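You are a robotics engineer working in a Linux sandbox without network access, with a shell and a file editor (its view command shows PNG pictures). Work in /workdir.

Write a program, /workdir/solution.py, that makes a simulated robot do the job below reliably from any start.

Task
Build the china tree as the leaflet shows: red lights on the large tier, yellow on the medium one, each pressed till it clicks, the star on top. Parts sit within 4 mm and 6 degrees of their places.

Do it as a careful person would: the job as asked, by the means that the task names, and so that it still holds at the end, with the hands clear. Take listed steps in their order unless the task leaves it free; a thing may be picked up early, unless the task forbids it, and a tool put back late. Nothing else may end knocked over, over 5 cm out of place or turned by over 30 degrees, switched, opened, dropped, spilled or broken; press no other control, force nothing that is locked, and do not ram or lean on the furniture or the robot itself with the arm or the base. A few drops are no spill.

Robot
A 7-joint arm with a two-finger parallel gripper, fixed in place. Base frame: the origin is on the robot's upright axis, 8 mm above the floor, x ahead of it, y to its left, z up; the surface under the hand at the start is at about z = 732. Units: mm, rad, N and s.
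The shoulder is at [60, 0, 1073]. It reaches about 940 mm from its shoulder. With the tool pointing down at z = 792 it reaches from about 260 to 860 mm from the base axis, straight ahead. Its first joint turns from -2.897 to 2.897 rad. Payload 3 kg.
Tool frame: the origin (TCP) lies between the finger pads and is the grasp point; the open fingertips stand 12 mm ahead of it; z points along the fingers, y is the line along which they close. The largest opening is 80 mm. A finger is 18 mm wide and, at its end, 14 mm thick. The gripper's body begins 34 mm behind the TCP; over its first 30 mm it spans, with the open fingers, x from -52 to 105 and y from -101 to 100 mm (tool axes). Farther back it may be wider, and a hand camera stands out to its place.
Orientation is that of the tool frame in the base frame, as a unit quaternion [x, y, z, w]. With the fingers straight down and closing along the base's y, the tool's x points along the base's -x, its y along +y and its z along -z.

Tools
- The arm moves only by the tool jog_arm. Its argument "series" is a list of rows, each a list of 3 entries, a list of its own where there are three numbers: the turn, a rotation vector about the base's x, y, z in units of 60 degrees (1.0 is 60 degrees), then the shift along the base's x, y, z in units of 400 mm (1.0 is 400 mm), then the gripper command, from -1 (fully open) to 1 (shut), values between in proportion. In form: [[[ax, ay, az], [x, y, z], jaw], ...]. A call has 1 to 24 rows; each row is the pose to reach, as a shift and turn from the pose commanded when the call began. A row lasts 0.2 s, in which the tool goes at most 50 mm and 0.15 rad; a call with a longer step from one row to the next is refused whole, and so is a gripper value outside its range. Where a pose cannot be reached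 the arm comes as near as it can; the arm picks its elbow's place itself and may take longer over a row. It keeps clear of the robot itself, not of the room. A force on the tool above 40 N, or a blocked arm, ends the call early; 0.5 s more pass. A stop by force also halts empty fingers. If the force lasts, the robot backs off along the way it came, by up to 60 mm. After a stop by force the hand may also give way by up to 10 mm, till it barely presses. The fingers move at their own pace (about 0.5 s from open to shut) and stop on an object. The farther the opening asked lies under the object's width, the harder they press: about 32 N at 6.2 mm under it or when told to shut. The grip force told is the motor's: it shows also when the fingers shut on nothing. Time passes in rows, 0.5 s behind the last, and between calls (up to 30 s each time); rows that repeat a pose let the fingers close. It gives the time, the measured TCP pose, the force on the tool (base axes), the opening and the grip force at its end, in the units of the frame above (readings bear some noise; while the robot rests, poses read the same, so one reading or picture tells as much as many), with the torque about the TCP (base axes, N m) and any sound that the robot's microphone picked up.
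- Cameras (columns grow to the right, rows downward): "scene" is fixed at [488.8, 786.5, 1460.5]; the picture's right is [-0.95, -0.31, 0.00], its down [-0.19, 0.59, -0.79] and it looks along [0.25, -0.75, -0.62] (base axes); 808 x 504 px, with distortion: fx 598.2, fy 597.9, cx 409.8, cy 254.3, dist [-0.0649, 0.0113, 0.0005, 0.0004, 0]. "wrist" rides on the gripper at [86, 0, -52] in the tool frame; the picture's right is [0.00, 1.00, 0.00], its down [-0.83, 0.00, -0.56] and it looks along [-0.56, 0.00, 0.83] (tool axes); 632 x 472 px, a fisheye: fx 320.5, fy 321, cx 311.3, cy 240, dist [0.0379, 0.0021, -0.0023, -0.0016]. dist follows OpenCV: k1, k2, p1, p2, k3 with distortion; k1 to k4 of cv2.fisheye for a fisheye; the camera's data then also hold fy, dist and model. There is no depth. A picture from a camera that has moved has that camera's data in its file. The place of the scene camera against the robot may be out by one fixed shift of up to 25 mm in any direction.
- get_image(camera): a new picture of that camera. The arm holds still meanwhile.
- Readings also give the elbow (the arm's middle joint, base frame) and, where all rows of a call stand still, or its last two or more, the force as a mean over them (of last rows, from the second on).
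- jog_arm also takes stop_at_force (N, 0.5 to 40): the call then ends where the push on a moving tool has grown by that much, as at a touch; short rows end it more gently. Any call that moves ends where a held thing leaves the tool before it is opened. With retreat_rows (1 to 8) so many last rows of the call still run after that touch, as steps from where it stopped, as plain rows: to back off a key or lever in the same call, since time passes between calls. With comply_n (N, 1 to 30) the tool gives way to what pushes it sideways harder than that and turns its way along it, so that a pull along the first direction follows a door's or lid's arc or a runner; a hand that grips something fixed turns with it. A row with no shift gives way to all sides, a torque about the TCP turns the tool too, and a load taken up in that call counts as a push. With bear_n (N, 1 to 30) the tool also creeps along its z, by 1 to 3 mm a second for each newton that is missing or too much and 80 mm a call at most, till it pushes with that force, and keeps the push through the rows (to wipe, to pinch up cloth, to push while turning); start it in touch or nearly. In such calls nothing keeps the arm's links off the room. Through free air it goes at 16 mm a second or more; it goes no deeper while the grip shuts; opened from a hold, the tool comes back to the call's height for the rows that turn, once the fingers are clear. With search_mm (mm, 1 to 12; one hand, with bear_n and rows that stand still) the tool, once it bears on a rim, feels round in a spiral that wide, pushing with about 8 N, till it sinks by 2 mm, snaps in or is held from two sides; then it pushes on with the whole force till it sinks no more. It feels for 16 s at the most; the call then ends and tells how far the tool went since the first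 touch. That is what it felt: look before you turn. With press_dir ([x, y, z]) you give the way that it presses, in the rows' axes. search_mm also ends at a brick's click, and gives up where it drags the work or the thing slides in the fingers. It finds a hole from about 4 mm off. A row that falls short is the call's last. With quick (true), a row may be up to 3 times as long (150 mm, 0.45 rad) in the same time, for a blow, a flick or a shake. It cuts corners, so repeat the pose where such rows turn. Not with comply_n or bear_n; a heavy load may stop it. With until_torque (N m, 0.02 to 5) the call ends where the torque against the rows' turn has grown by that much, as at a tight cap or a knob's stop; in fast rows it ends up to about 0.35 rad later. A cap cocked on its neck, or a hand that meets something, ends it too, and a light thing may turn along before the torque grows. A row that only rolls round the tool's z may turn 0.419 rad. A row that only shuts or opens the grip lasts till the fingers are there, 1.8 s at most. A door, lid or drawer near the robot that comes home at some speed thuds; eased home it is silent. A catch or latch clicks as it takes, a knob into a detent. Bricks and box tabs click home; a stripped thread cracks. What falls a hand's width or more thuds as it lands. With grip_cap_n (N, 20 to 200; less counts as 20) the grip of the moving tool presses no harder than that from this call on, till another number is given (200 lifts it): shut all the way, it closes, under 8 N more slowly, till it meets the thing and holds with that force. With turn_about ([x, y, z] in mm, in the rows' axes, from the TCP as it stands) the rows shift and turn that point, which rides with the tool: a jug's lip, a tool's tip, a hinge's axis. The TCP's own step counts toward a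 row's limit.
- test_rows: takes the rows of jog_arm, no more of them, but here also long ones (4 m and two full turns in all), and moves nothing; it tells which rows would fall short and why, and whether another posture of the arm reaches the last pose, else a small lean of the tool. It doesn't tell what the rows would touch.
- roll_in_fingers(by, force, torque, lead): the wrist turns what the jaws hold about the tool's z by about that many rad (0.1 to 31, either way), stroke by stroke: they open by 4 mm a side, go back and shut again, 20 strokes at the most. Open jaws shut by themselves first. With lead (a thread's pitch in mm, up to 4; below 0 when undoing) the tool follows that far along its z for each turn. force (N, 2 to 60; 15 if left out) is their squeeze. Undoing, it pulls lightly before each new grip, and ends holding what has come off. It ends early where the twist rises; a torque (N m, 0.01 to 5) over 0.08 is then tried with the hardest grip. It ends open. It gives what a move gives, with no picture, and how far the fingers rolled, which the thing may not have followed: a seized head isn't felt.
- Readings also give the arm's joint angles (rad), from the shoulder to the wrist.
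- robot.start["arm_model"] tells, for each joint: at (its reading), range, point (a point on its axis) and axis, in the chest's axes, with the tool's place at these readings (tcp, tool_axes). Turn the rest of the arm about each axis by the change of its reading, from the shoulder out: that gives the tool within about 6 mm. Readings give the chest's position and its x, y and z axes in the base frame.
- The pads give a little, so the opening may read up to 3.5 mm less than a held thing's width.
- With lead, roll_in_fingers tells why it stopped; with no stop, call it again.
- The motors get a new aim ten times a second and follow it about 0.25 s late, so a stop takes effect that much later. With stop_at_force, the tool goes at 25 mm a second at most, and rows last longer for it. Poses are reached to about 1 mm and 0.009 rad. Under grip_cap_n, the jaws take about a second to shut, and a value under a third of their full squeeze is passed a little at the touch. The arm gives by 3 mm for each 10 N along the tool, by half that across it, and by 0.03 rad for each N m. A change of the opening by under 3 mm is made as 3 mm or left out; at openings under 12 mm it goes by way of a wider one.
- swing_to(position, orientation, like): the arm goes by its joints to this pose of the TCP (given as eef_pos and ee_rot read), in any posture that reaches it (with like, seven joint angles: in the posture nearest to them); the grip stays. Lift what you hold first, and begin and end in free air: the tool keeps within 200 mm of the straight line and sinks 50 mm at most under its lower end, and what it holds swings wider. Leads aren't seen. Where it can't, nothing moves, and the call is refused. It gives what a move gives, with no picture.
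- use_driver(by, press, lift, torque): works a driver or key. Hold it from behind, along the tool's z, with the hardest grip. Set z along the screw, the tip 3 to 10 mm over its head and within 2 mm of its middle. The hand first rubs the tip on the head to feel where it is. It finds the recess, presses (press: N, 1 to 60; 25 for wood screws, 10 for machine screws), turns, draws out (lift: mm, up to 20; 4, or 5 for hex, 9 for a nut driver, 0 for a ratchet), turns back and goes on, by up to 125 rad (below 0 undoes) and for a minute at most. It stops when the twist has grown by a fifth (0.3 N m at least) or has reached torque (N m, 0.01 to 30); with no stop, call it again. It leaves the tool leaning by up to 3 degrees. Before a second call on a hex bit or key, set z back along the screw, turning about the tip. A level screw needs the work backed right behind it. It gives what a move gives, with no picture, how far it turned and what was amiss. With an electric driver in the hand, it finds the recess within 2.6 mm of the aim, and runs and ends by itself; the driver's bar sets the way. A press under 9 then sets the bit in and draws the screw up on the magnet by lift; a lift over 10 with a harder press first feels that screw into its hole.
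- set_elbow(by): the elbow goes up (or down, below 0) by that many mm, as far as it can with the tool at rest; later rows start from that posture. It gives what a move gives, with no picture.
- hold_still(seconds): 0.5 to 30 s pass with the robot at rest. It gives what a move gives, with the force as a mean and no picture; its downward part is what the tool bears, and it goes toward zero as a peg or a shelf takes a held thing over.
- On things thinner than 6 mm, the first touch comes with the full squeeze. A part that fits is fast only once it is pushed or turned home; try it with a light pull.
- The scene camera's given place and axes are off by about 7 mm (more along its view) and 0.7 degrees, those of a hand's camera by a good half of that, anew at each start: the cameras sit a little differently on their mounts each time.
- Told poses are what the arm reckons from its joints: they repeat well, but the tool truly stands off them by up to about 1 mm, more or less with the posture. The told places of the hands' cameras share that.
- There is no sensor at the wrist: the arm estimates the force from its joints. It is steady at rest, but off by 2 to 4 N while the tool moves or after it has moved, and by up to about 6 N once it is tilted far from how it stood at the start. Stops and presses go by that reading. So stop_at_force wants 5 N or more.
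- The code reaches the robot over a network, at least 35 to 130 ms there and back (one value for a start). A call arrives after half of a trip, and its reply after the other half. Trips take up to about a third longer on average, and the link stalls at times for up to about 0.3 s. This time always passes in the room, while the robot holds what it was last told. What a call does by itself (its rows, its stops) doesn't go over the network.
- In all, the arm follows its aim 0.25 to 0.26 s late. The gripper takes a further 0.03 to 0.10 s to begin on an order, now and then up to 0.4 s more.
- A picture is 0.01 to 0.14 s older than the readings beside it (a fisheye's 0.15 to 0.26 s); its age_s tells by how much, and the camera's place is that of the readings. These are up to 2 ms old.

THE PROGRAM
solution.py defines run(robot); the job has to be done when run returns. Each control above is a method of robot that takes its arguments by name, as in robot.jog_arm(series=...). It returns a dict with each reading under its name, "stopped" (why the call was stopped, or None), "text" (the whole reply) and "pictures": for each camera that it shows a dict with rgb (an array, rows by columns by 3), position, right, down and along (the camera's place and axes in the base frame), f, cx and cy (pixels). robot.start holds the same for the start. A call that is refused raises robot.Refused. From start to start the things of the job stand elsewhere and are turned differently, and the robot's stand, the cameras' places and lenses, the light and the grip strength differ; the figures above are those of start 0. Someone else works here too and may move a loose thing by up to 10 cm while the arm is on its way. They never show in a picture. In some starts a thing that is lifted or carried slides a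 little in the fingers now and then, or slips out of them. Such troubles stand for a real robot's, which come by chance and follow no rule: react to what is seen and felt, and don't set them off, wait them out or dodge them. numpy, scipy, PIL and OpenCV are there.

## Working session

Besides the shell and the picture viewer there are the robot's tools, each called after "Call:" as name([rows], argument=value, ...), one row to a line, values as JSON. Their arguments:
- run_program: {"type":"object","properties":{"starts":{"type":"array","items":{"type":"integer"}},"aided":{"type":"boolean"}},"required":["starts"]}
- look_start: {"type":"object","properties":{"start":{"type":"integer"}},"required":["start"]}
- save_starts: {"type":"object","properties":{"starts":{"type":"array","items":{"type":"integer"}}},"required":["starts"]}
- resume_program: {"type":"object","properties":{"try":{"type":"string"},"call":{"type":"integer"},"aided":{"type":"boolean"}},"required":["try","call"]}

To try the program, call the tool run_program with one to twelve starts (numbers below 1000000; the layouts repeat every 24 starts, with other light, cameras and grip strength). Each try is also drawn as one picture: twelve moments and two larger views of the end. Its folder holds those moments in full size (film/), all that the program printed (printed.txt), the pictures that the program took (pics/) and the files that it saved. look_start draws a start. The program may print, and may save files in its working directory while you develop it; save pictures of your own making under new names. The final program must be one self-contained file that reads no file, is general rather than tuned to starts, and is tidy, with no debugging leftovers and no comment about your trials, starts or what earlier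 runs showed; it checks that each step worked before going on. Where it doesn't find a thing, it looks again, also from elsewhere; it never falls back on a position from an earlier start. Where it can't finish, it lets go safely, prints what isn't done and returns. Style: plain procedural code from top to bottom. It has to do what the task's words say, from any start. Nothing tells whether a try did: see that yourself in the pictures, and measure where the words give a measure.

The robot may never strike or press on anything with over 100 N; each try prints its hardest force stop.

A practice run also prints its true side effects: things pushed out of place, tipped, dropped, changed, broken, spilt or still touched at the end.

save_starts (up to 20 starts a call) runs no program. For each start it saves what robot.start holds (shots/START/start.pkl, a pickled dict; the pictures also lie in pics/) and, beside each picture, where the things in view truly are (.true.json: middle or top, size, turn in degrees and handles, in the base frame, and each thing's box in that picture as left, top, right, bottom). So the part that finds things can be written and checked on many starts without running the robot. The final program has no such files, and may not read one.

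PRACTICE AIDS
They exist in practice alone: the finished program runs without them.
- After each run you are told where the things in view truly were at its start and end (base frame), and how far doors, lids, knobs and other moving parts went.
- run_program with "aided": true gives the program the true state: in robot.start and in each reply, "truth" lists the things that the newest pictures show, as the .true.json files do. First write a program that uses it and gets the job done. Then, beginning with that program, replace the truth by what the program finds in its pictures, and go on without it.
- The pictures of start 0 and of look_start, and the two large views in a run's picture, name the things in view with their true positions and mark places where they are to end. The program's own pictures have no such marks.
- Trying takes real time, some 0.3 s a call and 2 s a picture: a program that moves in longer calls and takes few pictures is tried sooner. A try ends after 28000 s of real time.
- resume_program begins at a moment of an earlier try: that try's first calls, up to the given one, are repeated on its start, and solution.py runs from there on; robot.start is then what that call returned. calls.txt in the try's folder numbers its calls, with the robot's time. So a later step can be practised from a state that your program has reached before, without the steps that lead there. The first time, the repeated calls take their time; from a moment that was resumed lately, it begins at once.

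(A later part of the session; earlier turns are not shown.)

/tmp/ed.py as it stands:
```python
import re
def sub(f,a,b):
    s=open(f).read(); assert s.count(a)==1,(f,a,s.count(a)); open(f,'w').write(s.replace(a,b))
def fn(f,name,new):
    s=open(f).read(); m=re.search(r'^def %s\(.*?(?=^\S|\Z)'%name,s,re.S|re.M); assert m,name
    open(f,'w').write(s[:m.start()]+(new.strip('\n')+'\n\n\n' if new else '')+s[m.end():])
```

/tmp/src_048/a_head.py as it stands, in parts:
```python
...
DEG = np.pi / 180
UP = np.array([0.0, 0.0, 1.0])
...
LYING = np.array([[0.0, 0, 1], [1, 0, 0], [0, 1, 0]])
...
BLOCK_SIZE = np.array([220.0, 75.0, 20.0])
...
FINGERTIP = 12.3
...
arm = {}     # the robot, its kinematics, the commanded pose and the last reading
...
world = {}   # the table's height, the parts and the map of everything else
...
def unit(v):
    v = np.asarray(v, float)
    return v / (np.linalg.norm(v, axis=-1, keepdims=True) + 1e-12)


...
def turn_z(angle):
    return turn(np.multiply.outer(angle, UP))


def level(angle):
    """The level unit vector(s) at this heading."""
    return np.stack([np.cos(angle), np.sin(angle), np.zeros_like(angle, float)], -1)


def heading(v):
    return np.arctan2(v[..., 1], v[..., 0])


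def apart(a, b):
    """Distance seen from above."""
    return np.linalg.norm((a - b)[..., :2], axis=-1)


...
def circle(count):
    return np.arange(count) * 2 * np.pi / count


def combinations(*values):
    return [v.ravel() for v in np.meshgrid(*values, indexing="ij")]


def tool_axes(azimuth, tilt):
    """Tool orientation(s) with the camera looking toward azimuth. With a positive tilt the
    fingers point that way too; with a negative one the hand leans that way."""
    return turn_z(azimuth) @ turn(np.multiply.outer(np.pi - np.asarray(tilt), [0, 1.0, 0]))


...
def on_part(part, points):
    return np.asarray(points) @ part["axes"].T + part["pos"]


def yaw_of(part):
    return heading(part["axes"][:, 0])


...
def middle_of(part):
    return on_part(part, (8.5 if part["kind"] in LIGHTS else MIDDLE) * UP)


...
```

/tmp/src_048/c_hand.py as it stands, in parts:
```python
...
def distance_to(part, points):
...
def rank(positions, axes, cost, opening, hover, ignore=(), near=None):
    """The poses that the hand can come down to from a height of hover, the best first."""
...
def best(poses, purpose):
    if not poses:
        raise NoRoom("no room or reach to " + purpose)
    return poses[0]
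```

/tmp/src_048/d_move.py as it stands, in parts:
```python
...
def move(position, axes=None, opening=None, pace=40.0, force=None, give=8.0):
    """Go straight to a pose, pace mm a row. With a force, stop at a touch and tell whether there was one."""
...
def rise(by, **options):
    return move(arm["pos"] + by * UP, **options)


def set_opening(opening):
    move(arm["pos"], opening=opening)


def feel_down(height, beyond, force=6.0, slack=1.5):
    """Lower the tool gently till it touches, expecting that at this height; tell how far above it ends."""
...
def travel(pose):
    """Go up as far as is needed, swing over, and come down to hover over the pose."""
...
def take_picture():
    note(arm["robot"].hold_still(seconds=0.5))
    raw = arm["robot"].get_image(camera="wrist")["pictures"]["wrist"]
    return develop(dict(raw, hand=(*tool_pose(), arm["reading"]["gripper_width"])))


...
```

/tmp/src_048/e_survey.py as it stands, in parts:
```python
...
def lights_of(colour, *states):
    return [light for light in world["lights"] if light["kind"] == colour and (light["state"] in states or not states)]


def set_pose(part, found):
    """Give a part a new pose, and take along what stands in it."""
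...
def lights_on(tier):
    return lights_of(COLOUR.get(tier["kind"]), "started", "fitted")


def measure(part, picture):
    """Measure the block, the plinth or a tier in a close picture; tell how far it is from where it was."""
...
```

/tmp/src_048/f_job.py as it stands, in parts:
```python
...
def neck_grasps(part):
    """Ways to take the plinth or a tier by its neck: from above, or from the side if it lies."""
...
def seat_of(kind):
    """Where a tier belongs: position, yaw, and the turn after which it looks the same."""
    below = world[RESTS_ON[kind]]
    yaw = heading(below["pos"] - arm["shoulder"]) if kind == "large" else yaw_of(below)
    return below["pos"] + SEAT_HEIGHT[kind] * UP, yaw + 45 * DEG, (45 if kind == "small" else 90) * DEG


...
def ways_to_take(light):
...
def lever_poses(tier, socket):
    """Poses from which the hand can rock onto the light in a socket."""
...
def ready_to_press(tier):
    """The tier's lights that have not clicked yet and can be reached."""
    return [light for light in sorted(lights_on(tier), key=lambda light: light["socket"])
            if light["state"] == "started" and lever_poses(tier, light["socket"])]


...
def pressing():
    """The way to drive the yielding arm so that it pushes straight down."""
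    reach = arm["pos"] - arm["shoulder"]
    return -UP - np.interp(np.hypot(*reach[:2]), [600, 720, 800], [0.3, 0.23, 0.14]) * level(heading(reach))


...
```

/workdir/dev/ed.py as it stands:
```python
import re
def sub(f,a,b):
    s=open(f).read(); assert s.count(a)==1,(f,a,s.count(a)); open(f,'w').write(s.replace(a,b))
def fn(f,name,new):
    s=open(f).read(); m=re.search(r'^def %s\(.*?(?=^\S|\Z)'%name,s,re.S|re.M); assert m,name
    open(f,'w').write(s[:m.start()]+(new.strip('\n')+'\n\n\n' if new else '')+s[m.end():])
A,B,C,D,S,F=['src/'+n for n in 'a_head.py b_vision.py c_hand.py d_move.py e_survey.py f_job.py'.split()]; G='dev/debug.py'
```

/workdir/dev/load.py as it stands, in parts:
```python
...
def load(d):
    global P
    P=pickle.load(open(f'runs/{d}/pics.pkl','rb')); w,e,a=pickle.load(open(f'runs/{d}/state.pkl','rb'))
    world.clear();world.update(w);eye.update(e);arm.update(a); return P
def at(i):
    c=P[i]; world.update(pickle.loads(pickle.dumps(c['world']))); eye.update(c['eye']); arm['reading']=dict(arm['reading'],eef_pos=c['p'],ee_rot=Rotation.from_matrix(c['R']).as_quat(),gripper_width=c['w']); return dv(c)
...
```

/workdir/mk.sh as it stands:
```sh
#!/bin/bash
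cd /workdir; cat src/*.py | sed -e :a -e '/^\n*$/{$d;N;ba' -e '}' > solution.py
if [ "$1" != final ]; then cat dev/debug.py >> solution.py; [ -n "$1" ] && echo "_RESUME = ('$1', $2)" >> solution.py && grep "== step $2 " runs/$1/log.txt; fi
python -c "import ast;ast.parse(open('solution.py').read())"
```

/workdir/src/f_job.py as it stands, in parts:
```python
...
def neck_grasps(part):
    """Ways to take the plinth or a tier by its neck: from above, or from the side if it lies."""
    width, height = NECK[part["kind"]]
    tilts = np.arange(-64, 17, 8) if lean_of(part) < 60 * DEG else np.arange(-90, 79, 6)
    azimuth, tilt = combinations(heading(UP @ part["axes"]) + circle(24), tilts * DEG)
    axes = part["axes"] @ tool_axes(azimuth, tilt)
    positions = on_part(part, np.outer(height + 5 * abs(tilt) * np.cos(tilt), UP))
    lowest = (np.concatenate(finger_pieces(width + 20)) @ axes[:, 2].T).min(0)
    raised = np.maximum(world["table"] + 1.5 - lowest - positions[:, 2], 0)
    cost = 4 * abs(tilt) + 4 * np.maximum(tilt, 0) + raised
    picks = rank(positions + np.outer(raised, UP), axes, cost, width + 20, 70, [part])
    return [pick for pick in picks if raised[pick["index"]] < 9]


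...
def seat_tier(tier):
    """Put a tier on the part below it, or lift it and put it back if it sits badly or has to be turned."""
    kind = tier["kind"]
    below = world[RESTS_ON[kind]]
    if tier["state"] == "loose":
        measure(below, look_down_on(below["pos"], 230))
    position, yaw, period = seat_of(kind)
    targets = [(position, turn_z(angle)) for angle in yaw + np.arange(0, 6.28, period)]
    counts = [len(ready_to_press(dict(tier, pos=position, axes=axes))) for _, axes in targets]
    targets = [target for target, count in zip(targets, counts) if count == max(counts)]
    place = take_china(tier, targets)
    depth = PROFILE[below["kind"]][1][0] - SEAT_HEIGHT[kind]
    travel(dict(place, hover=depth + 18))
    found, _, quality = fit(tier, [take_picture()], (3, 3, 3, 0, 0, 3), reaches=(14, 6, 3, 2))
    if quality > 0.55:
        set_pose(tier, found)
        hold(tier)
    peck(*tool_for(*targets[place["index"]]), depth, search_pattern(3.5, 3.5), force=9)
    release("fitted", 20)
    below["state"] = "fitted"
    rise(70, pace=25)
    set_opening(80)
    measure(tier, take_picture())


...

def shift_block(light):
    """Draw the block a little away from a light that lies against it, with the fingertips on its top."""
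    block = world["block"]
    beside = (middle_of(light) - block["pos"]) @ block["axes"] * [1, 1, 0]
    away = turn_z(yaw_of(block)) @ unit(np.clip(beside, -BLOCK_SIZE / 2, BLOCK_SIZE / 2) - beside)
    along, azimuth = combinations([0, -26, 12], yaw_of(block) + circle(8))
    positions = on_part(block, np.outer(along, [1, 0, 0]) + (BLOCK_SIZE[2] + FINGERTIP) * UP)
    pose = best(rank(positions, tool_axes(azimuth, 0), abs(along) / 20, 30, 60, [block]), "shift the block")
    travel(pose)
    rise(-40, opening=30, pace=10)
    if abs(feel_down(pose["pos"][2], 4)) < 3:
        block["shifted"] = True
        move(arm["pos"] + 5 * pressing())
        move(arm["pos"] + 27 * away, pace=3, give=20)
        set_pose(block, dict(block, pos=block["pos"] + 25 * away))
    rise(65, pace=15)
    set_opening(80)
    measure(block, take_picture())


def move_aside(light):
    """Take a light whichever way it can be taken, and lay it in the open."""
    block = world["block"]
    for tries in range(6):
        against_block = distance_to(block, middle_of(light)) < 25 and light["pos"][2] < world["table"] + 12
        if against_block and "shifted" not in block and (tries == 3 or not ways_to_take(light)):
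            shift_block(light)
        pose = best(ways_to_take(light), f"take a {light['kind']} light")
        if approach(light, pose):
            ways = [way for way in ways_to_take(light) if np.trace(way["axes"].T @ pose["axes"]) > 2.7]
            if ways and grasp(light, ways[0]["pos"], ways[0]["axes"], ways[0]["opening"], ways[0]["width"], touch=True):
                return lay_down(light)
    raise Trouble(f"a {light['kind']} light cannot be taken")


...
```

```bash
cd /workdir && sed -n 60,100p dev/debug.py; cat > /tmp/dm.py <<'E'
import re,glob,numpy as np
rows=set()
for f in glob.glob('runs/*/log.txt'):
    L=open(f).read().split('\n'); last={}
    for l in L:
        m=re.search(r'measure (\w+)@\[([^\]]*)\]\S* -> (\S+)',l)
        if m:
            p=np.array([float(x) for x in m[2].split()])
            if float(m[3])>40 and m[1] in last: rows.add((m[1],round(np.hypot(last[m[1]][0]-60,last[m[1]][1])),round(np.hypot(p[0]-60,p[1])),f.split('start')[1].split('/')[0]))
        for m in re.finditer(r'(\w+)@\[([^\]]*)\]',l): last[m[1]]=np.array([float(x) for x in m[2].split()])
print(sorted(rows,key=lambda r:-r[2]))
E
python /tmp/dm.py
```

```text
                c.update(tag=f"c{_D['calls']}", p=p, R=R, w=arm['reading']['gripper_width'], truth=r.get('truth'), eye=_pickle.loads(_pickle.dumps(eye)),
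                         world=_pickle.loads(_pickle.dumps({k: v for k, v in world.items() if not k.endswith(' map')})))
                _D['pics'].append(c); _log('pic', len(_D['pics']) - 1)
            elif r.get('heard') or np.linalg.norm(r['wrist_force']) > 12 or r['stopped'] and (k.get('stop_at_force', 0) > 9 or 'asked' not in r['stopped']):
                _log('*', r.get('heard'), (r['stopped'] or '')[:30], r['eef_pos'], r['wrist_force'], r['gripper_width'], *[f"{t['name'][:3]}{t['centre'][2]:.0f}/{t['tilt']}" for t in r.get('truth') or [] if np.linalg.norm(np.subtract(t['centre'], r['eef_pos'])) < 75])
            if n == 'jog_arm' and _sys._getframe(2).f_code.co_name == 'push_in' and len(k['series']) == 1:
                _D['push'] = _D.get('push', '') + f"{_sys._getframe(2).f_locals['mouth'][2] - r['eef_pos'][2]:.1f}/{r['wrist_force'][2]:.0f} "
            elif _D.get('push'): _log('push', _D.pop('push'))
            _watch(n, k, r)
            return r
        return f
def _watch(n, k, r):
    T = r.get('truth'); O = _D.get('last'); _D['last'] = T
    if not T or not O or n == 'get_image' or len(T) != len(O): return
    if [t['name'] for t in T] != [t['name'] for t in O]: return
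    for t, o in zip(T, O):
        if 'christ' in t['name']: continue
        d = np.subtract(t['centre'], o['centre'])
        if arm['held'] and arm['held']['kind'] in t['name'] and np.linalg.norm(o['centre'] - tool_pose()[0]) < 45:
            R = Rotation.from_quat(r['ee_rot']).as_matrix(); e = (t['centre'] - np.array(r['eef_pos'])) @ R - (o['centre'] - tool_pose()[0]) @ tool_pose()[1]
            if np.linalg.norm(e) > 1.9: _log('~~ in hand', n, t['name'][:6], e, t['yaw'], t['tilt'], r['gripper_width'])
        elif arm['held'] and arm['held']['kind'] in COLOUR and COLOUR[arm['held']['kind']] in t['name'] and t['tilt'] < 10: continue
        elif np.linalg.norm(d) > 7 or abs(t['tilt'] - o['tilt']) > 4:
            _log('~~ moved', n, t['name'][:6], o['centre'], d, t['yaw'] - o['yaw'], t['tilt'], 'tcp', r['eef_pos'], r['gripper_width'])
_attempt = attempt
_D['states'] = {}; _D['step'] = 0
def attempt(name, *a):
    _D['step'] += 1
    if _RESUME:
        if _D['step'] < _RESUME[1]: return True
        if _D['step'] == _RESUME[1]:
            w, e, m = _pickle.loads(_zlib.decompress(_pickle.load(open(f'/workdir/runs/{_RESUME[0]}/states.pkl', 'rb'))[_RESUME[1]]))
            world.update(w); eye.update(e); arm.update(m)
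    _D['states'][_D['step']] = _zlib.compress(_pickle.dumps((dict(world, **{k: v.astype(np.float16) for k, v in world.items() if k.endswith(' map')}), eye, {k: v for k, v in arm.items() if k != 'robot'})), 1)
    _log('== step', _D['step'], name)
    return _attempt(name, *a)
_run = run
def run(robot):
    t = _time.time()
    try: _run(_Robot(robot))
    except Exception: _log(_tb.format_exc()); print(_tb.format_exc()[-600:])
[('small', 859, 856, '56'), ('medium', 750, 803, '10'), ('medium', 730, 786, '33'), ('medium', 689, 745, '20'), ('large', 715, 696, '38'), ('large', 697, 658, '0'), ('large', 529, 590, '42'), ('large', 506, 539, '7')]
```

```bash
cd /workdir && cat > /tmp/t47.py <<'E'
exec(open('/workdir/dev/load.py').read())
load('049_start47')
i=[k for k,c in enumerate(P) if c['tag'] in('c268','c267','c269')][0]; at(i)
t=world['large']; print(t['pos'],yaw_of(t)/DEG,world['plinth']['pos'],[(l['socket'],l['state']) for l in lights_on(t)])
position,yaw,period=seat_of('large'); out=unit((position-arm['shoulder'])*[1,1,0])
print([len(lever_poses(t,s)) for s in range(4)])
for m in (-8,-4,0,2,4,8,16):
    print(m,[len(ready_to_press(dict(t,pos=position+m*out,axes=turn_z(a)))) for a in yaw+circle(4)])
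E
python /tmp/t47.py
```

```text
[509.44 568.17 770.98] 6.61616578883833 [508.59 568.04 737.8 ] [(0, 'started'), (1, 'started'), (2, 'fitted'), (3, 'fitted')]
[0, 0, 2, 2]
-8 [2, 2, 2, 2]
-4 [2, 2, 2, 2]
0 [2, 2, 2, 2]
2 [1, 2, 1, 0]
4 [1, 2, 1, 0]
8 [1, 2, 1, 0]
16 [1, 2, 1, 0]
```

```bash
cd /workdir && cat > /tmp/e.py <<'E'
exec(open('dev/ed.py').read())
sub(F,'''    counts = [len(ready_to_press(dict(tier, pos=position, axes=axes))) for _, axes in targets]
''','''    margin = 8 * level(heading(position - arm["shoulder"]))
    counts = [sum(len(ready_to_press(dict(tier, pos=position + off, axes=axes))) for off in (-margin, margin))
              for _, axes in targets]
''')
sub(F,'''    azimuth, tilt = combinations(heading(UP @ part["axes"]) + circle(24), tilts * DEG)
    axes = part["axes"] @ tool_axes(azimuth, tilt)
    positions = on_part(part, np.outer(height + 5 * abs(tilt) * np.cos(tilt), UP))
''','''    azimuth, tilt, short = combinations(heading(UP @ part["axes"]) + circle(24), tilts * DEG, [0, 9])
    axes = part["axes"] @ tool_axes(azimuth, tilt)
    positions = on_part(part, np.outer(height + 5 * abs(tilt) * np.cos(tilt), UP)
                        - (short * np.sin(tilt))[:, None] * level(azimuth))
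''')
sub(F,'cost = 4 * abs(tilt) + 4 * np.maximum(tilt, 0) + raised','cost = 4 * abs(tilt) + 4 * np.maximum(tilt, 0) + raised + short')
fn(F,'shift_block','''
def shift_block(light):
    """Draw the block a little away from a light that lies against it, with the fingertips on its top."""
    block = world["block"]
    beside = (middle_of(light) - block["pos"]) @ block["axes"] * [1, 1, 0]
    away = turn_z(yaw_of(block)) @ unit(np.clip(beside, -BLOCK_SIZE / 2, BLOCK_SIZE / 2) - beside)
    if apart(block["pos"] + 25 * away, block.setdefault("home", block["pos"])) > 40:
        return
    along, azimuth = combinations([0, -26, 12], yaw_of(block) + circle(8))
    positions = on_part(block, np.outer(along, [1, 0, 0]) + (BLOCK_SIZE[2] + FINGERTIP) * UP)
    pose = best(rank(positions, tool_axes(azimuth, 0), abs(along) / 20, 30, 60, [block]), "shift the block")
    travel(pose)
    rise(-40, opening=30, pace=10)
    if abs(feel_down(pose["pos"][2], 4)) < 3:
        move(arm["pos"] + 5 * pressing())
        move(arm["pos"] + 27 * away, pace=3, give=20)
        set_pose(block, dict(block, pos=block["pos"] + 25 * away))
    rise(65, pace=15)
    set_opening(80)
    measure(block, take_picture())
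''')
sub(F,'''        if against_block and "shifted" not in block and (tries == 3 or not ways_to_take(light)):''','''        if against_block and (tries == 3 or not ways_to_take(light)):''')
E
python /tmp/e.py; cat > /tmp/t44.py <<'E'
exec(open('/workdir/dev/load.py').read())
load('049_start49')
t=world['large']
out=unit((t['pos']-arm['shoulder'])*[1,1,0]); p0=t['pos'].copy()
for s in (-6,-4,-2,0,4,8,14,50):
    t['pos']=p0-s*out; pk=neck_grasps(t); print(s,len(pk),[ (round(p['cost'],1),apart(p['pos'],t['pos']).round(1),p['joints']) for p in pk[:1]])
load('049_start44')
l=lights_of('yellow','loose')[0]; b=world['block']; p0=b['pos'].copy()
for s in (0,3,6,10,15,25):
    set_pose(b,dict(b,pos=p0-[s,0,0])); print(s,len(ways_to_take(l)))
# gaps in which a light beside the block cannot be taken
set_pose(b,dict(b,pos=p0))
for y in (-157,-82):
  for d in (7,10,13,16,19,22,25,28,31):
    r=''
    for a in range(0,360,15):
        l['axes']=turn_z(a*DEG)@LYING; l['pos']=np.array([p0[0]+38+d,y,741.9])-8.5*level(a*DEG)
        inside=min(distance_to(b,on_part(l,z*UP)) for z in (-10,27))<1
        r+=' ' if inside else '.' if ways_to_take(l) else 'X'
    print(y,d,r)
E
python /tmp/t44.py
```

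```text
-6 0 []
-4 3 [(np.float64(19.0), np.float64(6.7), array([ 1.52,  1.25,  0.01,  0.87,  0.16,  0.18, -3.33]))]
-2 4 [(np.float64(18.4), np.float64(6.7), array([ 1.51,  1.23,  0.03,  0.9 ,  0.11,  0.17, -3.31]))]
0 5 [(np.float64(17.9), np.float64(6.7), array([ 1.51,  1.22,  0.03,  0.93,  0.11,  0.16, -3.31]))]
4 14 [(np.float64(9.5), np.float64(0.0), array([ 1.51,  1.24,  0.03,  0.89,  0.12,  0.17, -3.31]))]
8 22 [(np.float64(8.7), np.float64(0.0), array([ 1.51,  1.21,  0.03,  0.94,  0.11,  0.15, -3.31]))]
14 28 [(np.float64(7.6), np.float64(0.0), array([ 1.52,  1.19,  0.01,  0.91,  0.08,  0.34, -3.26]))]
50 70 [(np.float64(4.0), np.float64(0.0), array([ 1.52,  1.03,  0.01,  1.14,  0.06,  0.42, -3.24]))]
0 0
3 0
6 24
10 87
15 207
25 349
-157 7      X.X         X.X    
-157 10      X.X         X.X    
-157 13     X...X       X...X   
-157 16    XX...XX     XX...XX  
-157 19   .X.....X.   .X.....X. 
-157 22 .....................X..
-157 25 ........................
-157 28 ........................
-157 31 ........................
-82 7      X.X         X.X    
-82 10      X..X        X..X   
-82 13     X...X       X...X   
-82 16    XX...XX     XX...XX  
-82 19  ..X.....X.. ........X..
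-82 22 .....................X..
-82 25 ........................
-82 28 ........................
-82 31 ........................
```

```bash
cd /workdir && ./mk.sh && awk 'length>120' src/*.py
```

```text
(no output)
```

Call:
run_program(starts=[49,44,73,169,71,1019,58,60,61,62,63,64], aided=true)

```text
start 49: the program ran to its end; ended at 983 s after 677 calls; force stops 0; side effects: none; picture: runs/054_start49/film.png
truly, at the start (base frame, mm): china tree plinth middle [331.0, 741.0, 787.0], turned -33.0 degrees; large tree tier middle [106.0, 904.0, 782.0], turned -88.0 degrees; medium tree tier middle [518.0, 652.0, 780.0], turned -36.0 degrees; small tree tier middle [619.0, 394.0, 785.0], turned 84.0 degrees; tree star middle [456.0, 431.0, 784.0], turned -44.0 degrees; red tree light middle [174.0, 562.0, 750.0], turned -167.0 degrees; red tree light middle [262.0, 552.0, 750.0], turned 135.0 degrees; red tree light middle [280.0, 405.0, 750.0], turned 78.0 degrees; red tree light middle [328.0, 441.0, 750.0], turned 48.0 degrees; yellow tree light middle [209.0, 450.0, 750.0], turned -24.0 degrees; yellow tree light middle [185.0, 712.0, 750.0], turned 61.0 degrees; yellow tree light middle [592.0, 558.0, 750.0], turned -126.0 degrees; yellow tree light middle [458.0, 352.0, 750.0], turned 42.0 degrees; drilled teak block middle [397.0, 489.0, 753.0], turned -44.0 degrees
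truly, at the end (base frame, mm): large tree tier middle [317.0, 702.0, 816.0], turned -110.0 degrees; medium tree tier middle [317.0, 703.0, 872.0], turned -20.0 degrees; small tree tier middle [318.0, 704.0, 931.0], turned 115.0 degrees; tree star middle [318.0, 704.0, 994.0], turned -20.0 degrees; red tree light middle [279.0, 783.0, 811.0], turned -48.0 degrees; red tree light middle [355.0, 622.0, 811.0], turned -98.0 degrees; red tree light middle [398.0, 740.0, 811.0], turned 63.0 degrees; red tree light middle [236.0, 665.0, 811.0], turned 123.0 degrees; yellow tree light middle [296.0, 645.0, 869.0], turned -66.0 degrees; yellow tree light middle [259.0, 725.0, 868.0], turned 166.0 degrees; yellow tree light middle [339.0, 762.0, 869.0], turned 25.0 degrees; yellow tree light middle [375.0, 682.0, 869.0], turned -65.0 degrees
the large tier with the red lights: the red part slipped out of the fingers
the large tier with the red lights: the red part slipped out of the fingers
The tree is built.

start 44: the program ran to its end; ended at 911 s after 627 calls; force stops 2, the hardest at 40 N; side effects: none; picture: runs/054_start44/film.png
truly, at the start (base frame, mm): china tree plinth middle [598.0, 168.0, 779.0], turned 94.0 degrees; large tree tier middle [654.0, 418.0, 775.0], turned -22.0 degrees; medium tree tier middle [748.0, -39.0, 773.0], turned -86.0 degrees; small tree tier middle [734.0, -307.0, 778.0], turned 108.0 degrees; tree star middle [609.0, -166.0, 776.0], turned -89.0 degrees; red tree light middle [810.0, 147.0, 742.0], turned -116.0 degrees; red tree light middle [508.0, 56.0, 742.0], turned -85.0 degrees; red tree light middle [491.0, 200.0, 742.0], turned 111.0 degrees; red tree light middle [520.0, -57.0, 742.0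], turned -122.0 degrees; yellow tree light middle [511.0, -140.0, 742.0], turned 48.0 degrees; yellow tree light middle [738.0, 202.0, 742.0], turned 133.0 degrees; yellow tree light middle [692.0, -159.0, 742.0], turned 55.0 degrees; yellow tree light middle [760.0, 126.0, 742.0], turned -159.0 degrees
truly, at the end (base frame, mm): large tree tier middle [599.0, 168.0, 809.0], turned -73.0 degrees; medium tree tier middle [599.0, 168.0, 865.0], turned -73.0 degrees; small tree tier middle [599.0, 167.0, 924.0], turned 152.0 degrees; tree star middle [600.0, 167.0, 986.0], turned -73.0 degrees; red tree light middle [641.0, 246.0, 803.0], turned 25.0 degrees; red tree light middle [520.0, 210.0, 803.0], turned 144.0 degrees; red tree light middle [677.0, 126.0, 803.0], turned -73.0 degrees; red tree light middle [557.0, 89.0, 803.0], turned -44.0 degrees; yellow tree light middle [658.0, 186.0, 861.0], turned 60.0 degrees; yellow tree light middle [617.0, 108.0, 861.0], turned -73.0 degrees; yellow tree light middle [539.0, 150.0, 861.0], turned -147.0 degrees; yellow tree light middle [581.0, 227.0, 861.0], turned 113.0 degrees
the small tier: the small part slipped out of the fingers
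The tree is built.

start 73: the program ran to its end; ended at 555 s after 397 calls; force stops 0; side effects: none; picture: runs/054_start73/film.png
truly, at the start (base frame, mm): china tree plinth middle [331.0, 741.0, 775.0], turned -33.0 degrees; large tree tier middle [106.0, 904.0, 770.0], turned -88.0 degrees; medium tree tier middle [518.0, 652.0, 768.0], turned -36.0 degrees; small tree tier middle [619.0, 394.0, 773.0], turned 84.0 degrees; tree star middle [456.0, 431.0, 772.0], turned -44.0 degrees; red tree light middle [174.0, 562.0, 738.0], turned -167.0 degrees; red tree light middle [262.0, 552.0, 738.0], turned 135.0 degrees; red tree light middle [280.0, 405.0, 738.0], turned 78.0 degrees; red tree light middle [328.0, 441.0, 738.0], turned 48.0 degrees; yellow tree light middle [209.0, 450.0, 738.0], turned -24.0 degrees; yellow tree light middle [185.0, 712.0, 738.0], turned 61.0 degrees; yellow tree light middle [592.0, 558.0, 738.0], turned -126.0 degrees; yellow tree light middle [458.0, 352.0, 738.0], turned 42.0 degrees; drilled teak block middle [397.0, 489.0, 741.0], turned -44.0 degrees
truly, at the end (base frame, mm): china tree plinth middle [257.0, 773.0, 775.0], turned -37.0 degrees; large tree tier middle [258.0, 773.0, 804.0], turned 75.0 degrees; medium tree tier middle [518.0, 652.0, 768.0], turned -36.0 degrees; small tree tier middle [619.0, 394.0, 773.0], turned 84.0 degrees; tree star middle [456.0, 431.0, 772.0], turned -44.0 degrees; red tree light middle [181.0, 729.0, 799.0], turned -120.0 degrees; red tree light middle [213.0, 850.0, 804.0], turned 89.0 degrees; red tree light middle [334.0, 818.0, 804.0], turned 0.0 degrees; red tree light middle [302.0, 696.0, 799.0], turned -14.0 degrees; yellow tree light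 middle [209.0, 450.0, 738.0], turned -24.0 degrees; yellow tree light middle [139.0, 536.0, 737.0], turned -90.0 degrees; yellow tree light middle [592.0, 558.0, 738.0], turned -126.0 degrees; yellow tree light middle [458.0, 352.0, 738.0], turned 42.0 degrees; drilled teak block middle [397.0, 489.0, 741.0], turned -44.0 degrees
the large tier with the red lights: a red light is not where it was
the large tier with the red lights: a red light is not where it was
the large tier with the red lights: no room or reach to move the large part
the large tier with the red lights: no room or reach to move the large part
the large tier with the red lights: no room or reach to move the large part
the large tier with the red lights: no room or reach to move the large part
the large tier with the red lights: no room or reach to move the large part
Not done: the large tier with the red lights, the medium tier with the yellow lights, the small tier, the star

start 169: the program ran to its end; ended at 801 s after 533 calls; force stops 0; side effects: none; picture: runs/054_start169/film.png
truly, at the start (base frame, mm): china tree plinth middle [545.0, 530.0, 774.0], turned -33.0 degrees; large tree tier middle [320.0, 694.0, 770.0], turned -88.0 degrees; medium tree tier middle [732.0, 442.0, 768.0], turned -36.0 degrees; small tree tier middle [833.0, 184.0, 773.0], turned 84.0 degrees; tree star middle [670.0, 221.0, 771.0], turned -44.0 degrees; red tree light middle [388.0, 352.0, 737.0], turned -167.0 degrees; red tree light middle [477.0, 342.0, 737.0], turned 135.0 degrees; red tree light middle [494.0, 194.0, 737.0], turned 78.0 degrees; red tree light middle [542.0, 231.0, 737.0], turned 48.0 degrees; yellow tree light middle [423.0, 240.0, 737.0], turned -24.0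 degrees; yellow tree light middle [399.0, 502.0, 737.0], turned 61.0 degrees; yellow tree light middle [806.0, 348.0, 737.0], turned -126.0 degrees; yellow tree light middle [672.0, 142.0, 737.0], turned 42.0 degrees; drilled teak block middle [611.0, 279.0, 741.0], turned -44.0 degrees
truly, at the end (base frame, mm): large tree tier middle [544.0, 530.0, 804.0], turned -43.0 degrees; medium tree tier middle [544.0, 530.0, 860.0], turned -133.0 degrees; small tree tier middle [544.0, 529.0, 919.0], turned 138.0 degrees; tree star middle [544.0, 529.0, 981.0], turned -43.0 degrees; red tree light middle [548.0, 441.0, 798.0], turned -58.0 degrees; red tree light middle [455.0, 526.0, 798.0], turned 151.0 degrees; red tree light middle [540.0, 619.0, 798.0], turned 71.0 degrees; red tree light middle [633.0, 534.0, 798.0], turned -41.0 degrees; yellow tree light middle [502.0, 484.0, 856.0], turned -104.0 degrees; yellow tree light middle [498.0, 572.0, 856.0], turned 150.0 degrees; yellow tree light middle [586.0, 576.0, 856.0], turned 2.0 degrees; yellow tree light middle [590.0, 488.0, 856.0], turned 3.0 degrees; china tree leaflet middle [562.0, 882.0, 863.0], turned -49.0 degrees
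The tree is built.

start 71: the program ran to its end; ended at 922 s after 630 calls; force stops 0; side effects: none; picture: runs/054_start71/film.png
truly, at the start (base frame, mm): china tree plinth middle [534.0, 602.0, 785.0], turned 127.0 degrees; large tree tier middle [176.0, 688.0, 780.0], turned -22.0 degrees; medium tree tier middle [728.0, 484.0, 778.0], turned 114.0 degrees; small tree tier middle [706.0, 119.0, 783.0], turned 163.0 degrees; tree star middle [600.0, 240.0, 781.0], turned -50.0 degrees; red tree light middle [462.0, 127.0, 747.0], turned -45.0 degrees; red tree light middle [600.0, 413.0, 747.0], turned 120.0 degrees; red tree light middle [409.0, 267.0, 747.0], turned -106.0 degrees; red tree light middle [304.0, 415.0, 747.0], turned -36.0 degrees; yellow tree light middle [364.0, 398.0, 747.0], turned 31.0 degrees; yellow tree light middle [424.0, 521.0, 747.0], turned 57.0 degrees; yellow tree light middle [686.0, 316.0, 747.0], turned 161.0 degrees; yellow tree light middle [358.0, 491.0, 747.0], turned -73.0 degrees
truly, at the end (base frame, mm): large tree tier middle [510.0, 570.0, 814.0], turned 52.0 degrees; medium tree tier middle [510.0, 571.0, 870.0], turned 142.0 degrees; small tree tier middle [511.0, 570.0, 929.0], turned -173.0 degrees; tree star middle [512.0, 570.0, 991.0], turned -38.0 degrees; red tree light middle [521.0, 481.0, 808.0], turned -115.0 degrees; red tree light middle [499.0, 658.0, 808.0], turned 53.0 degrees; red tree light middle [598.0, 581.0, 808.0], turned 18.0 degrees; red tree light middle [422.0, 559.0, 808.0], turned 147.0 degrees; yellow tree light middle [472.0, 522.0, 866.0], turned -143.0 degrees; yellow tree light middle [462.0, 609.0, 866.0], turned 150.0 degrees; yellow tree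 light middle [549.0, 620.0, 866.0], turned -8.0 degrees; yellow tree light middle [559.0, 532.0, 866.0], turned -69.0 degrees
the large tier with the red lights: the large part slipped out of the fingers
The tree is built.

start 1019: the program ran to its end; ended at 945 s after 639 calls; force stops 1, the hardest at 40 N; side effects: none; picture: runs/054_start1019/film.png
truly, at the start (base frame, mm): china tree plinth middle [642.0, 206.0, 793.0], turned -94.0 degrees; large tree tier middle [637.0, 514.0, 788.0], turned -50.0 degrees; medium tree tier middle [809.0, 13.0, 786.0], turned -93.0 degrees; small tree tier middle [670.0, -170.0, 791.0], turned 75.0 degrees; tree star middle [509.0, -100.0, 790.0], turned -88.0 degrees; red tree light middle [612.0, 36.0, 755.0], turned -51.0 degrees; red tree light middle [757.0, 186.0, 755.0], turned 120.0 degrees; red tree light middle [466.0, 244.0, 755.0], turned 162.0 degrees; red tree light middle [535.0, 255.0, 755.0], turned 111.0 degrees; yellow tree light middle [480.0, 294.0, 755.0], turned -99.0 degrees; yellow tree light middle [835.0, 206.0, 755.0], turned -29.0 degrees; yellow tree light middle [792.0, 255.0, 755.0], turned -17.0 degrees; yellow tree light middle [824.0, -148.0, 755.0], turned 77.0 degrees; drilled teak block middle [507.0, -18.0, 759.0], turned -88.0 degrees
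truly, at the end (base frame, mm): china tree plinth middle [642.0, 206.0, 793.0], turned -94.0 degrees; large tree tier middle [642.0, 206.0, 822.0], turned 19.0 degrees; medium tree tier middle [643.0, 207.0, 878.0], turned -71.0 degrees; small tree tier middle [643.0, 207.0, 937.0], turned 109.0 degrees; tree star middle [643.0, 206.0, 1000.0], turned -71.0 degrees; red tree light middle [681.0, 286.0, 816.0], turned 65.0 degrees; red tree light middle [722.0, 168.0, 816.0], turned -70.0 degrees; red tree light middle [604.0, 126.0, 816.0], turned -41.0 degrees; red tree light middle [562.0, 245.0, 816.0], turned 116.0 degrees; yellow tree light middle [663.0, 148.0, 874.0], turned -115.0 degrees; yellow tree light middle [584.0, 186.0, 874.0], turned -176.0 degrees; yellow tree light middle [622.0, 265.0, 874.0], turned 116.0 degrees; yellow tree light middle [702.0, 227.0, 874.0], turned -26.0 degrees
the large tier with the red lights: no room or reach to reach a socket
The tree is built.

start 58: the program ran to its end; ended at 879 s after 592 calls; force stops 0; side effects: none; picture: runs/054_start58/film.png
truly, at the start (base frame, mm): china tree plinth middle [358.0, 638.0, 791.0], turned -42.0 degrees; large tree tier middle [136.0, 798.0, 786.0], turned 137.0 degrees; medium tree tier middle [541.0, 577.0, 784.0], turned -41.0 degrees; small tree tier middle [527.0, 253.0, 789.0], turned 42.0 degrees; tree star middle [495.0, 371.0, 788.0], turned -43.0 degrees; red tree light middle [678.0, 492.0, 754.0], turned 45.0 degrees; red tree light middle [243.0, 682.0, 754.0], turned 176.0 degrees; red tree light middle [707.0, 421.0, 754.0], turned -112.0 degrees; red tree light middle [190.0, 577.0, 754.0], turned 12.0 degrees; yellow tree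 light middle [608.0, 400.0, 754.0], turned -144.0 degrees; yellow tree light middle [410.0, 750.0, 754.0], turned 136.0 degrees; yellow tree light middle [268.0, 501.0, 754.0], turned 119.0 degrees; yellow tree light middle [245.0, 405.0, 754.0], turned 94.0 degrees; drilled teak block middle [435.0, 427.0, 757.0], turned -43.0 degrees
truly, at the end (base frame, mm): china tree plinth middle [358.0, 638.0, 791.0], turned -42.0 degrees; large tree tier middle [358.0, 639.0, 820.0], turned 155.0 degrees; medium tree tier middle [358.0, 639.0, 876.0], turned -25.0 degrees; small tree tier middle [359.0, 639.0, 935.0], turned 65.0 degrees; tree star middle [359.0, 639.0, 998.0], turned -25.0 degrees; red tree light middle [388.0, 555.0, 814.0], turned 2.0 degrees; red tree light middle [274.0, 609.0, 814.0], turned 170.0 degrees; red tree light middle [328.0, 722.0, 814.0], turned 110.0 degrees; red tree light middle [442.0, 669.0, 814.0], turned 64.0 degrees; yellow tree light middle [331.0, 582.0, 873.0], turned -42.0 degrees; yellow tree light middle [384.0, 695.0, 873.0], turned 93.0 degrees; yellow tree light middle [302.0, 665.0, 872.0], turned 79.0 degrees; yellow tree light middle [414.0, 612.0, 873.0], turned -98.0 degrees; drilled teak block middle [435.0, 427.0, 757.0], turned -42.0 degrees
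The tree is built.

start 60: the program ran to its end; ended at 953 s after 644 calls; force stops 1, the hardest at 40 N; side effects: none; picture: runs/054_start60/film.png
truly, at the start (base frame, mm): china tree plinth middle [693.0, 271.0, 779.0], turned -92.0 degrees; large tree tier middle [719.0, 592.0, 775.0], turned 122.0 degrees; medium tree tier middle [755.0, 88.0, 773.0], turned -98.0 degrees; small tree tier middle [829.0, -88.0, 778.0], turned 96.0 degrees; tree star middle [584.0, -22.0, 776.0], turned -92.0 degrees; red tree light middle [540.0, 12.0, 742.0], turned 172.0 degrees; red tree light middle [350.0, 123.0, 742.0], turned 177.0 degrees; red tree light middle [652.0, -106.0, 742.0], turned 88.0 degrees; red tree light middle [647.0, 72.0, 742.0], turned 79.0 degrees; yellow tree light middle [751.0, 385.0, 742.0], turned 24.0 degrees; yellow tree light middle [691.0, 402.0, 742.0], turned 98.0 degrees; yellow tree light middle [503.0, 168.0, 742.0], turned -12.0 degrees; yellow tree light middle [585.0, 331.0, 742.0], turned -119.0 degrees; drilled teak block middle [587.0, 60.0, 746.0], turned -92.0 degrees
truly, at the end (base frame, mm): china tree plinth middle [693.0, 271.0, 779.0], turned -92.0 degrees; large tree tier middle [693.0, 271.0, 809.0], turned 23.0 degrees; medium tree tier middle [695.0, 271.0, 865.0], turned -67.0 degrees; small tree tier middle [696.0, 271.0, 924.0], turned 113.0 degrees; tree star middle [696.0, 270.0, 986.0], turned -67.0 degrees; red tree light middle [611.0, 305.0, 803.0], turned 142.0 degrees; red tree light middle [727.0, 354.0, 803.0], turned 91.0 degrees; red tree light middle [776.0, 238.0, 803.0], turned 24.0 degrees; red tree light middle [660.0, 189.0, 803.0], turned -36.0 degrees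; yellow tree light middle [637.0, 247.0, 861.0], turned -173.0 degrees; yellow tree light middle [752.0, 295.0, 861.0], turned -23.0 degrees; yellow tree light middle [718.0, 214.0, 861.0], turned -113.0 degrees; yellow tree light middle [671.0, 328.0, 861.0], turned 59.0 degrees
The tree is built.

start 61: the program ran to its end; ended at 1037 s after 691 calls; force stops 2, the hardest at 40 N; side effects: none; picture: runs/054_start61/film.png
truly, at the start (base frame, mm): china tree plinth middle [352.0, 634.0, 787.0], turned -44.0 degrees; large tree tier middle [43.0, 704.0, 782.0], turned -128.0 degrees; medium tree tier middle [598.0, 575.0, 780.0], turned -149.0 degrees; small tree tier middle [727.0, 439.0, 785.0], turned -13.0 degrees; tree star middle [503.0, 346.0, 784.0], turned -41.0 degrees; red tree light middle [656.0, 318.0, 749.0], turned -161.0 degrees; red tree light middle [316.0, 495.0, 749.0], turned -173.0 degrees; red tree light middle [202.0, 563.0, 749.0], turned -90.0 degrees; red tree light middle [401.0, 747.0, 749.0], turned 47.0 degrees; yellow tree light middle [263.0, 775.0, 749.0], turned -70.0 degrees; yellow tree light middle [494.0, 664.0, 749.0], turned 130.0 degrees; yellow tree light middle [238.0, 492.0, 749.0], turned -143.0 degrees; yellow tree light middle [293.0, 543.0, 749.0], turned -47.0 degrees; drilled teak block middle [441.0, 400.0, 753.0], turned -41.0 degrees
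truly, at the end (base frame, mm): large tree tier middle [285.0, 651.0, 816.0], turned -109.0 degrees; medium tree tier middle [285.0, 652.0, 872.0], turned -109.0 degrees; small tree tier middle [285.0, 653.0, 931.0], turned 25.0 degrees; tree star middle [285.0, 653.0, 994.0], turned -19.0 degrees; red tree light middle [205.0, 613.0, 810.0], turned -139.0 degrees; red tree light middle [365.0, 690.0, 810.0], turned -20.0 degrees; red tree light middle [246.0, 731.0, 810.0], turned 68.0 degrees; red tree light middle [324.0, 571.0, 810.0], turned -81.0 degrees; yellow tree light middle [226.0, 672.0, 869.0], turned 86.0 degrees; yellow tree light middle [306.0, 710.0, 868.0], turned 12.0 degrees; yellow tree light middle [264.0, 593.0, 868.0], turned -126.0 degrees; yellow tree light middle [344.0, 631.0, 868.0], turned 43.0 degrees
the large tier with the red lights: a yellow light cannot be taken
The tree is built.

start 62: the program ran to its end; ended at 868 s after 601 calls; force stops 1, the hardest at 40 N; side effects: none; picture: runs/054_start62/film.png
truly, at the start (base frame, mm): china tree plinth middle [486.0, 194.0, 777.0], turned 101.0 degrees; large tree tier middle [583.0, 489.0, 772.0], turned -52.0 degrees; medium tree tier middle [747.0, -46.0, 770.0], turned -87.0 degrees; small tree tier middle [627.0, -317.0, 775.0], turned -8.0 degrees; tree star middle [557.0, -164.0, 774.0], turned -87.0 degrees; red tree light middle [502.0, 55.0, 740.0], turned -12.0 degrees; red tree light middle [708.0, 158.0, 740.0], turned 57.0 degrees; red tree light middle [707.0, -194.0, 740.0], turned -104.0 degrees; red tree light middle [706.0, 96.0, 740.0], turned -34.0 degrees; yellow tree light middle [800.0, 110.0, 740.0], turned -84.0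 degrees; yellow tree light middle [617.0, -70.0, 740.0], turned 48.0 degrees; yellow tree light middle [630.0, 73.0, 740.0], turned 140.0 degrees; yellow tree light middle [625.0, 21.0, 740.0], turned -122.0 degrees
truly, at the end (base frame, mm): china tree plinth middle [486.0, 194.0, 777.0], turned 101.0 degrees; large tree tier middle [486.0, 194.0, 806.0], turned -155.0 degrees; medium tree tier middle [486.0, 194.0, 862.0], turned -65.0 degrees; small tree tier middle [487.0, 194.0, 921.0], turned 70.0 degrees; tree star middle [487.0, 194.0, 984.0], turned -65.0 degrees; red tree light middle [403.0, 225.0, 800.0], turned -128.0 degrees; red tree light middle [570.0, 163.0, 800.0], turned -51.0 degrees; red tree light middle [455.0, 111.0, 800.0], turned -155.0 degrees; red tree light middle [517.0, 278.0, 800.0], turned 76.0 degrees; yellow tree light middle [542.0, 220.0, 859.0], turned -30.0 degrees; yellow tree light middle [430.0, 168.0, 858.0], turned -74.0 degrees; yellow tree light middle [460.0, 251.0, 859.0], turned 26.0 degrees; yellow tree light middle [512.0, 137.0, 858.0], turned 134.0 degrees
The tree is built.

start 63: the program ran to its end; ended at 925 s after 646 calls; force stops 2, the hardest at 40 N; side effects: none; picture: runs/054_start63/film.png
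truly, at the start (base frame, mm): china tree plinth middle [607.0, 373.0, 774.0], turned -84.0 degrees; large tree tier middle [576.0, 634.0, 770.0], turned -135.0 degrees; medium tree tier middle [871.0, 262.0, 768.0], turned 159.0 degrees; small tree tier middle [837.0, 69.0, 773.0], turned -53.0 degrees; tree star middle [563.0, 73.0, 771.0], turned -86.0 degrees; red tree light middle [436.0, 73.0, 737.0], turned 3.0 degrees; red tree light middle [579.0, 127.0, 759.0], turned -101.0 degrees; red tree light middle [466.0, 403.0, 737.0], turned 76.0 degrees; red tree light middle [714.0, 128.0, 737.0], turned -170.0 degrees; yellow tree light middle [729.0, 413.0, 737.0], turned 167.0 degrees; yellow tree light middle [496.0, 301.0, 737.0], turned -165.0 degrees; yellow tree light middle [425.0, 371.0, 737.0], turned -82.0 degrees; yellow tree light middle [567.0, -2.0, 737.0], turned 67.0 degrees; drilled teak block middle [557.0, 155.0, 741.0], turned -86.0 degrees
truly, at the end (base frame, mm): china tree plinth middle [607.0, 373.0, 774.0], turned -84.0 degrees; large tree tier middle [606.0, 373.0, 804.0], turned 125.0 degrees; medium tree tier middle [607.0, 372.0, 860.0], turned 35.0 degrees; small tree tier middle [606.0, 372.0, 919.0], turned -10.0 degrees; tree star middle [607.0, 371.0, 981.0], turned -55.0 degrees; red tree light middle [694.0, 357.0, 798.0], turned -56.0 degrees; red tree light middle [519.0, 389.0, 798.0], turned 16.0 degrees; red tree light middle [590.0, 285.0, 798.0], turned -117.0 degrees; red tree light middle [622.0, 460.0, 798.0], turned -11.0 degrees; yellow tree light middle [571.0, 423.0, 856.0], turned 103.0 degrees; yellow tree light middle [556.0, 337.0, 856.0], turned -99.0 degrees; yellow tree light middle [657.0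, 408.0, 856.0], turned 77.0 degrees; yellow tree light middle [642.0, 321.0, 856.0], turned -99.0 degrees; drilled teak block middle [556.0, 155.0, 741.0], turned -86.0 degrees
the medium tier with the yellow lights: the medium part slipped out of the fingers
the medium tier with the yellow lights: the hand was held up (stopped in row 1: the force on the tool passed its limit at 40 N (the readings are from after the stop); the commanded pose is now the measured one)
The tree is built.

start 64: the program ran to its end; ended at 911 s after 598 calls; force stops 3, the hardest at 40 N; side effects: none; picture: runs/054_start64/film.png
truly, at the start (base frame, mm): china tree plinth middle [587.0, 120.0, 774.0], turned 87.0 degrees; large tree tier middle [622.0, 341.0, 769.0], turned 176.0 degrees; medium tree tier middle [713.0, -109.0, 767.0], turned 86.0 degrees; small tree tier middle [700.0, -271.0, 772.0], turned -104.0 degrees; tree star middle [566.0, -223.0, 771.0], turned -96.0 degrees; red tree light middle [371.0, -100.0, 736.0], turned 52.0 degrees; red tree light middle [719.0, 155.0, 736.0], turned -87.0 degrees; red tree light middle [616.0, -12.0, 736.0], turned 56.0 degrees; red tree light middle [861.0, -52.0, 736.0], turned -81.0 degrees; yellow tree light middle [486.0, -200.0, 736.0], turned -139.0 degrees; yellow tree light middle [660.0, -358.0, 736.0], turned 36.0 degrees; yellow tree light middle [530.0, 13.0, 736.0], turned -120.0 degrees; yellow tree light middle [941.0, -50.0, 736.0], turned -125.0 degrees; drilled teak block middle [574.0, -141.0, 740.0], turned -96.0 degrees
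truly, at the end (base frame, mm): large tree tier middle [586.0, 120.0, 803.0], turned -168.0 degrees; medium tree tier middle [587.0, 120.0, 859.0], turned 102.0 degrees; small tree tier middle [588.0, 120.0, 918.0], turned -78.0 degrees; tree star middle [588.0, 120.0, 981.0], turned -77.0 degrees; red tree light middle [512.0, 168.0, 797.0], turned 117.0 degrees; red tree light middle [661.0, 72.0, 797.0], turned -54.0 degrees; red tree light middle [538.0, 45.0, 797.0], turned 42.0 degrees; red tree light middle [635.0, 195.0, 797.0], turned 80.0 degrees; yellow tree light middle [527.0, 107.0, 855.0], turned -139.0 degrees; yellow tree light middle [648.0, 133.0, 855.0], turned -36.0 degrees; yellow tree light middle [574.0, 181.0, 855.0], turned 117.0 degrees; yellow tree light middle [600.0, 59.0, 855.0], turned -16.0 degrees
The tree is built.
```

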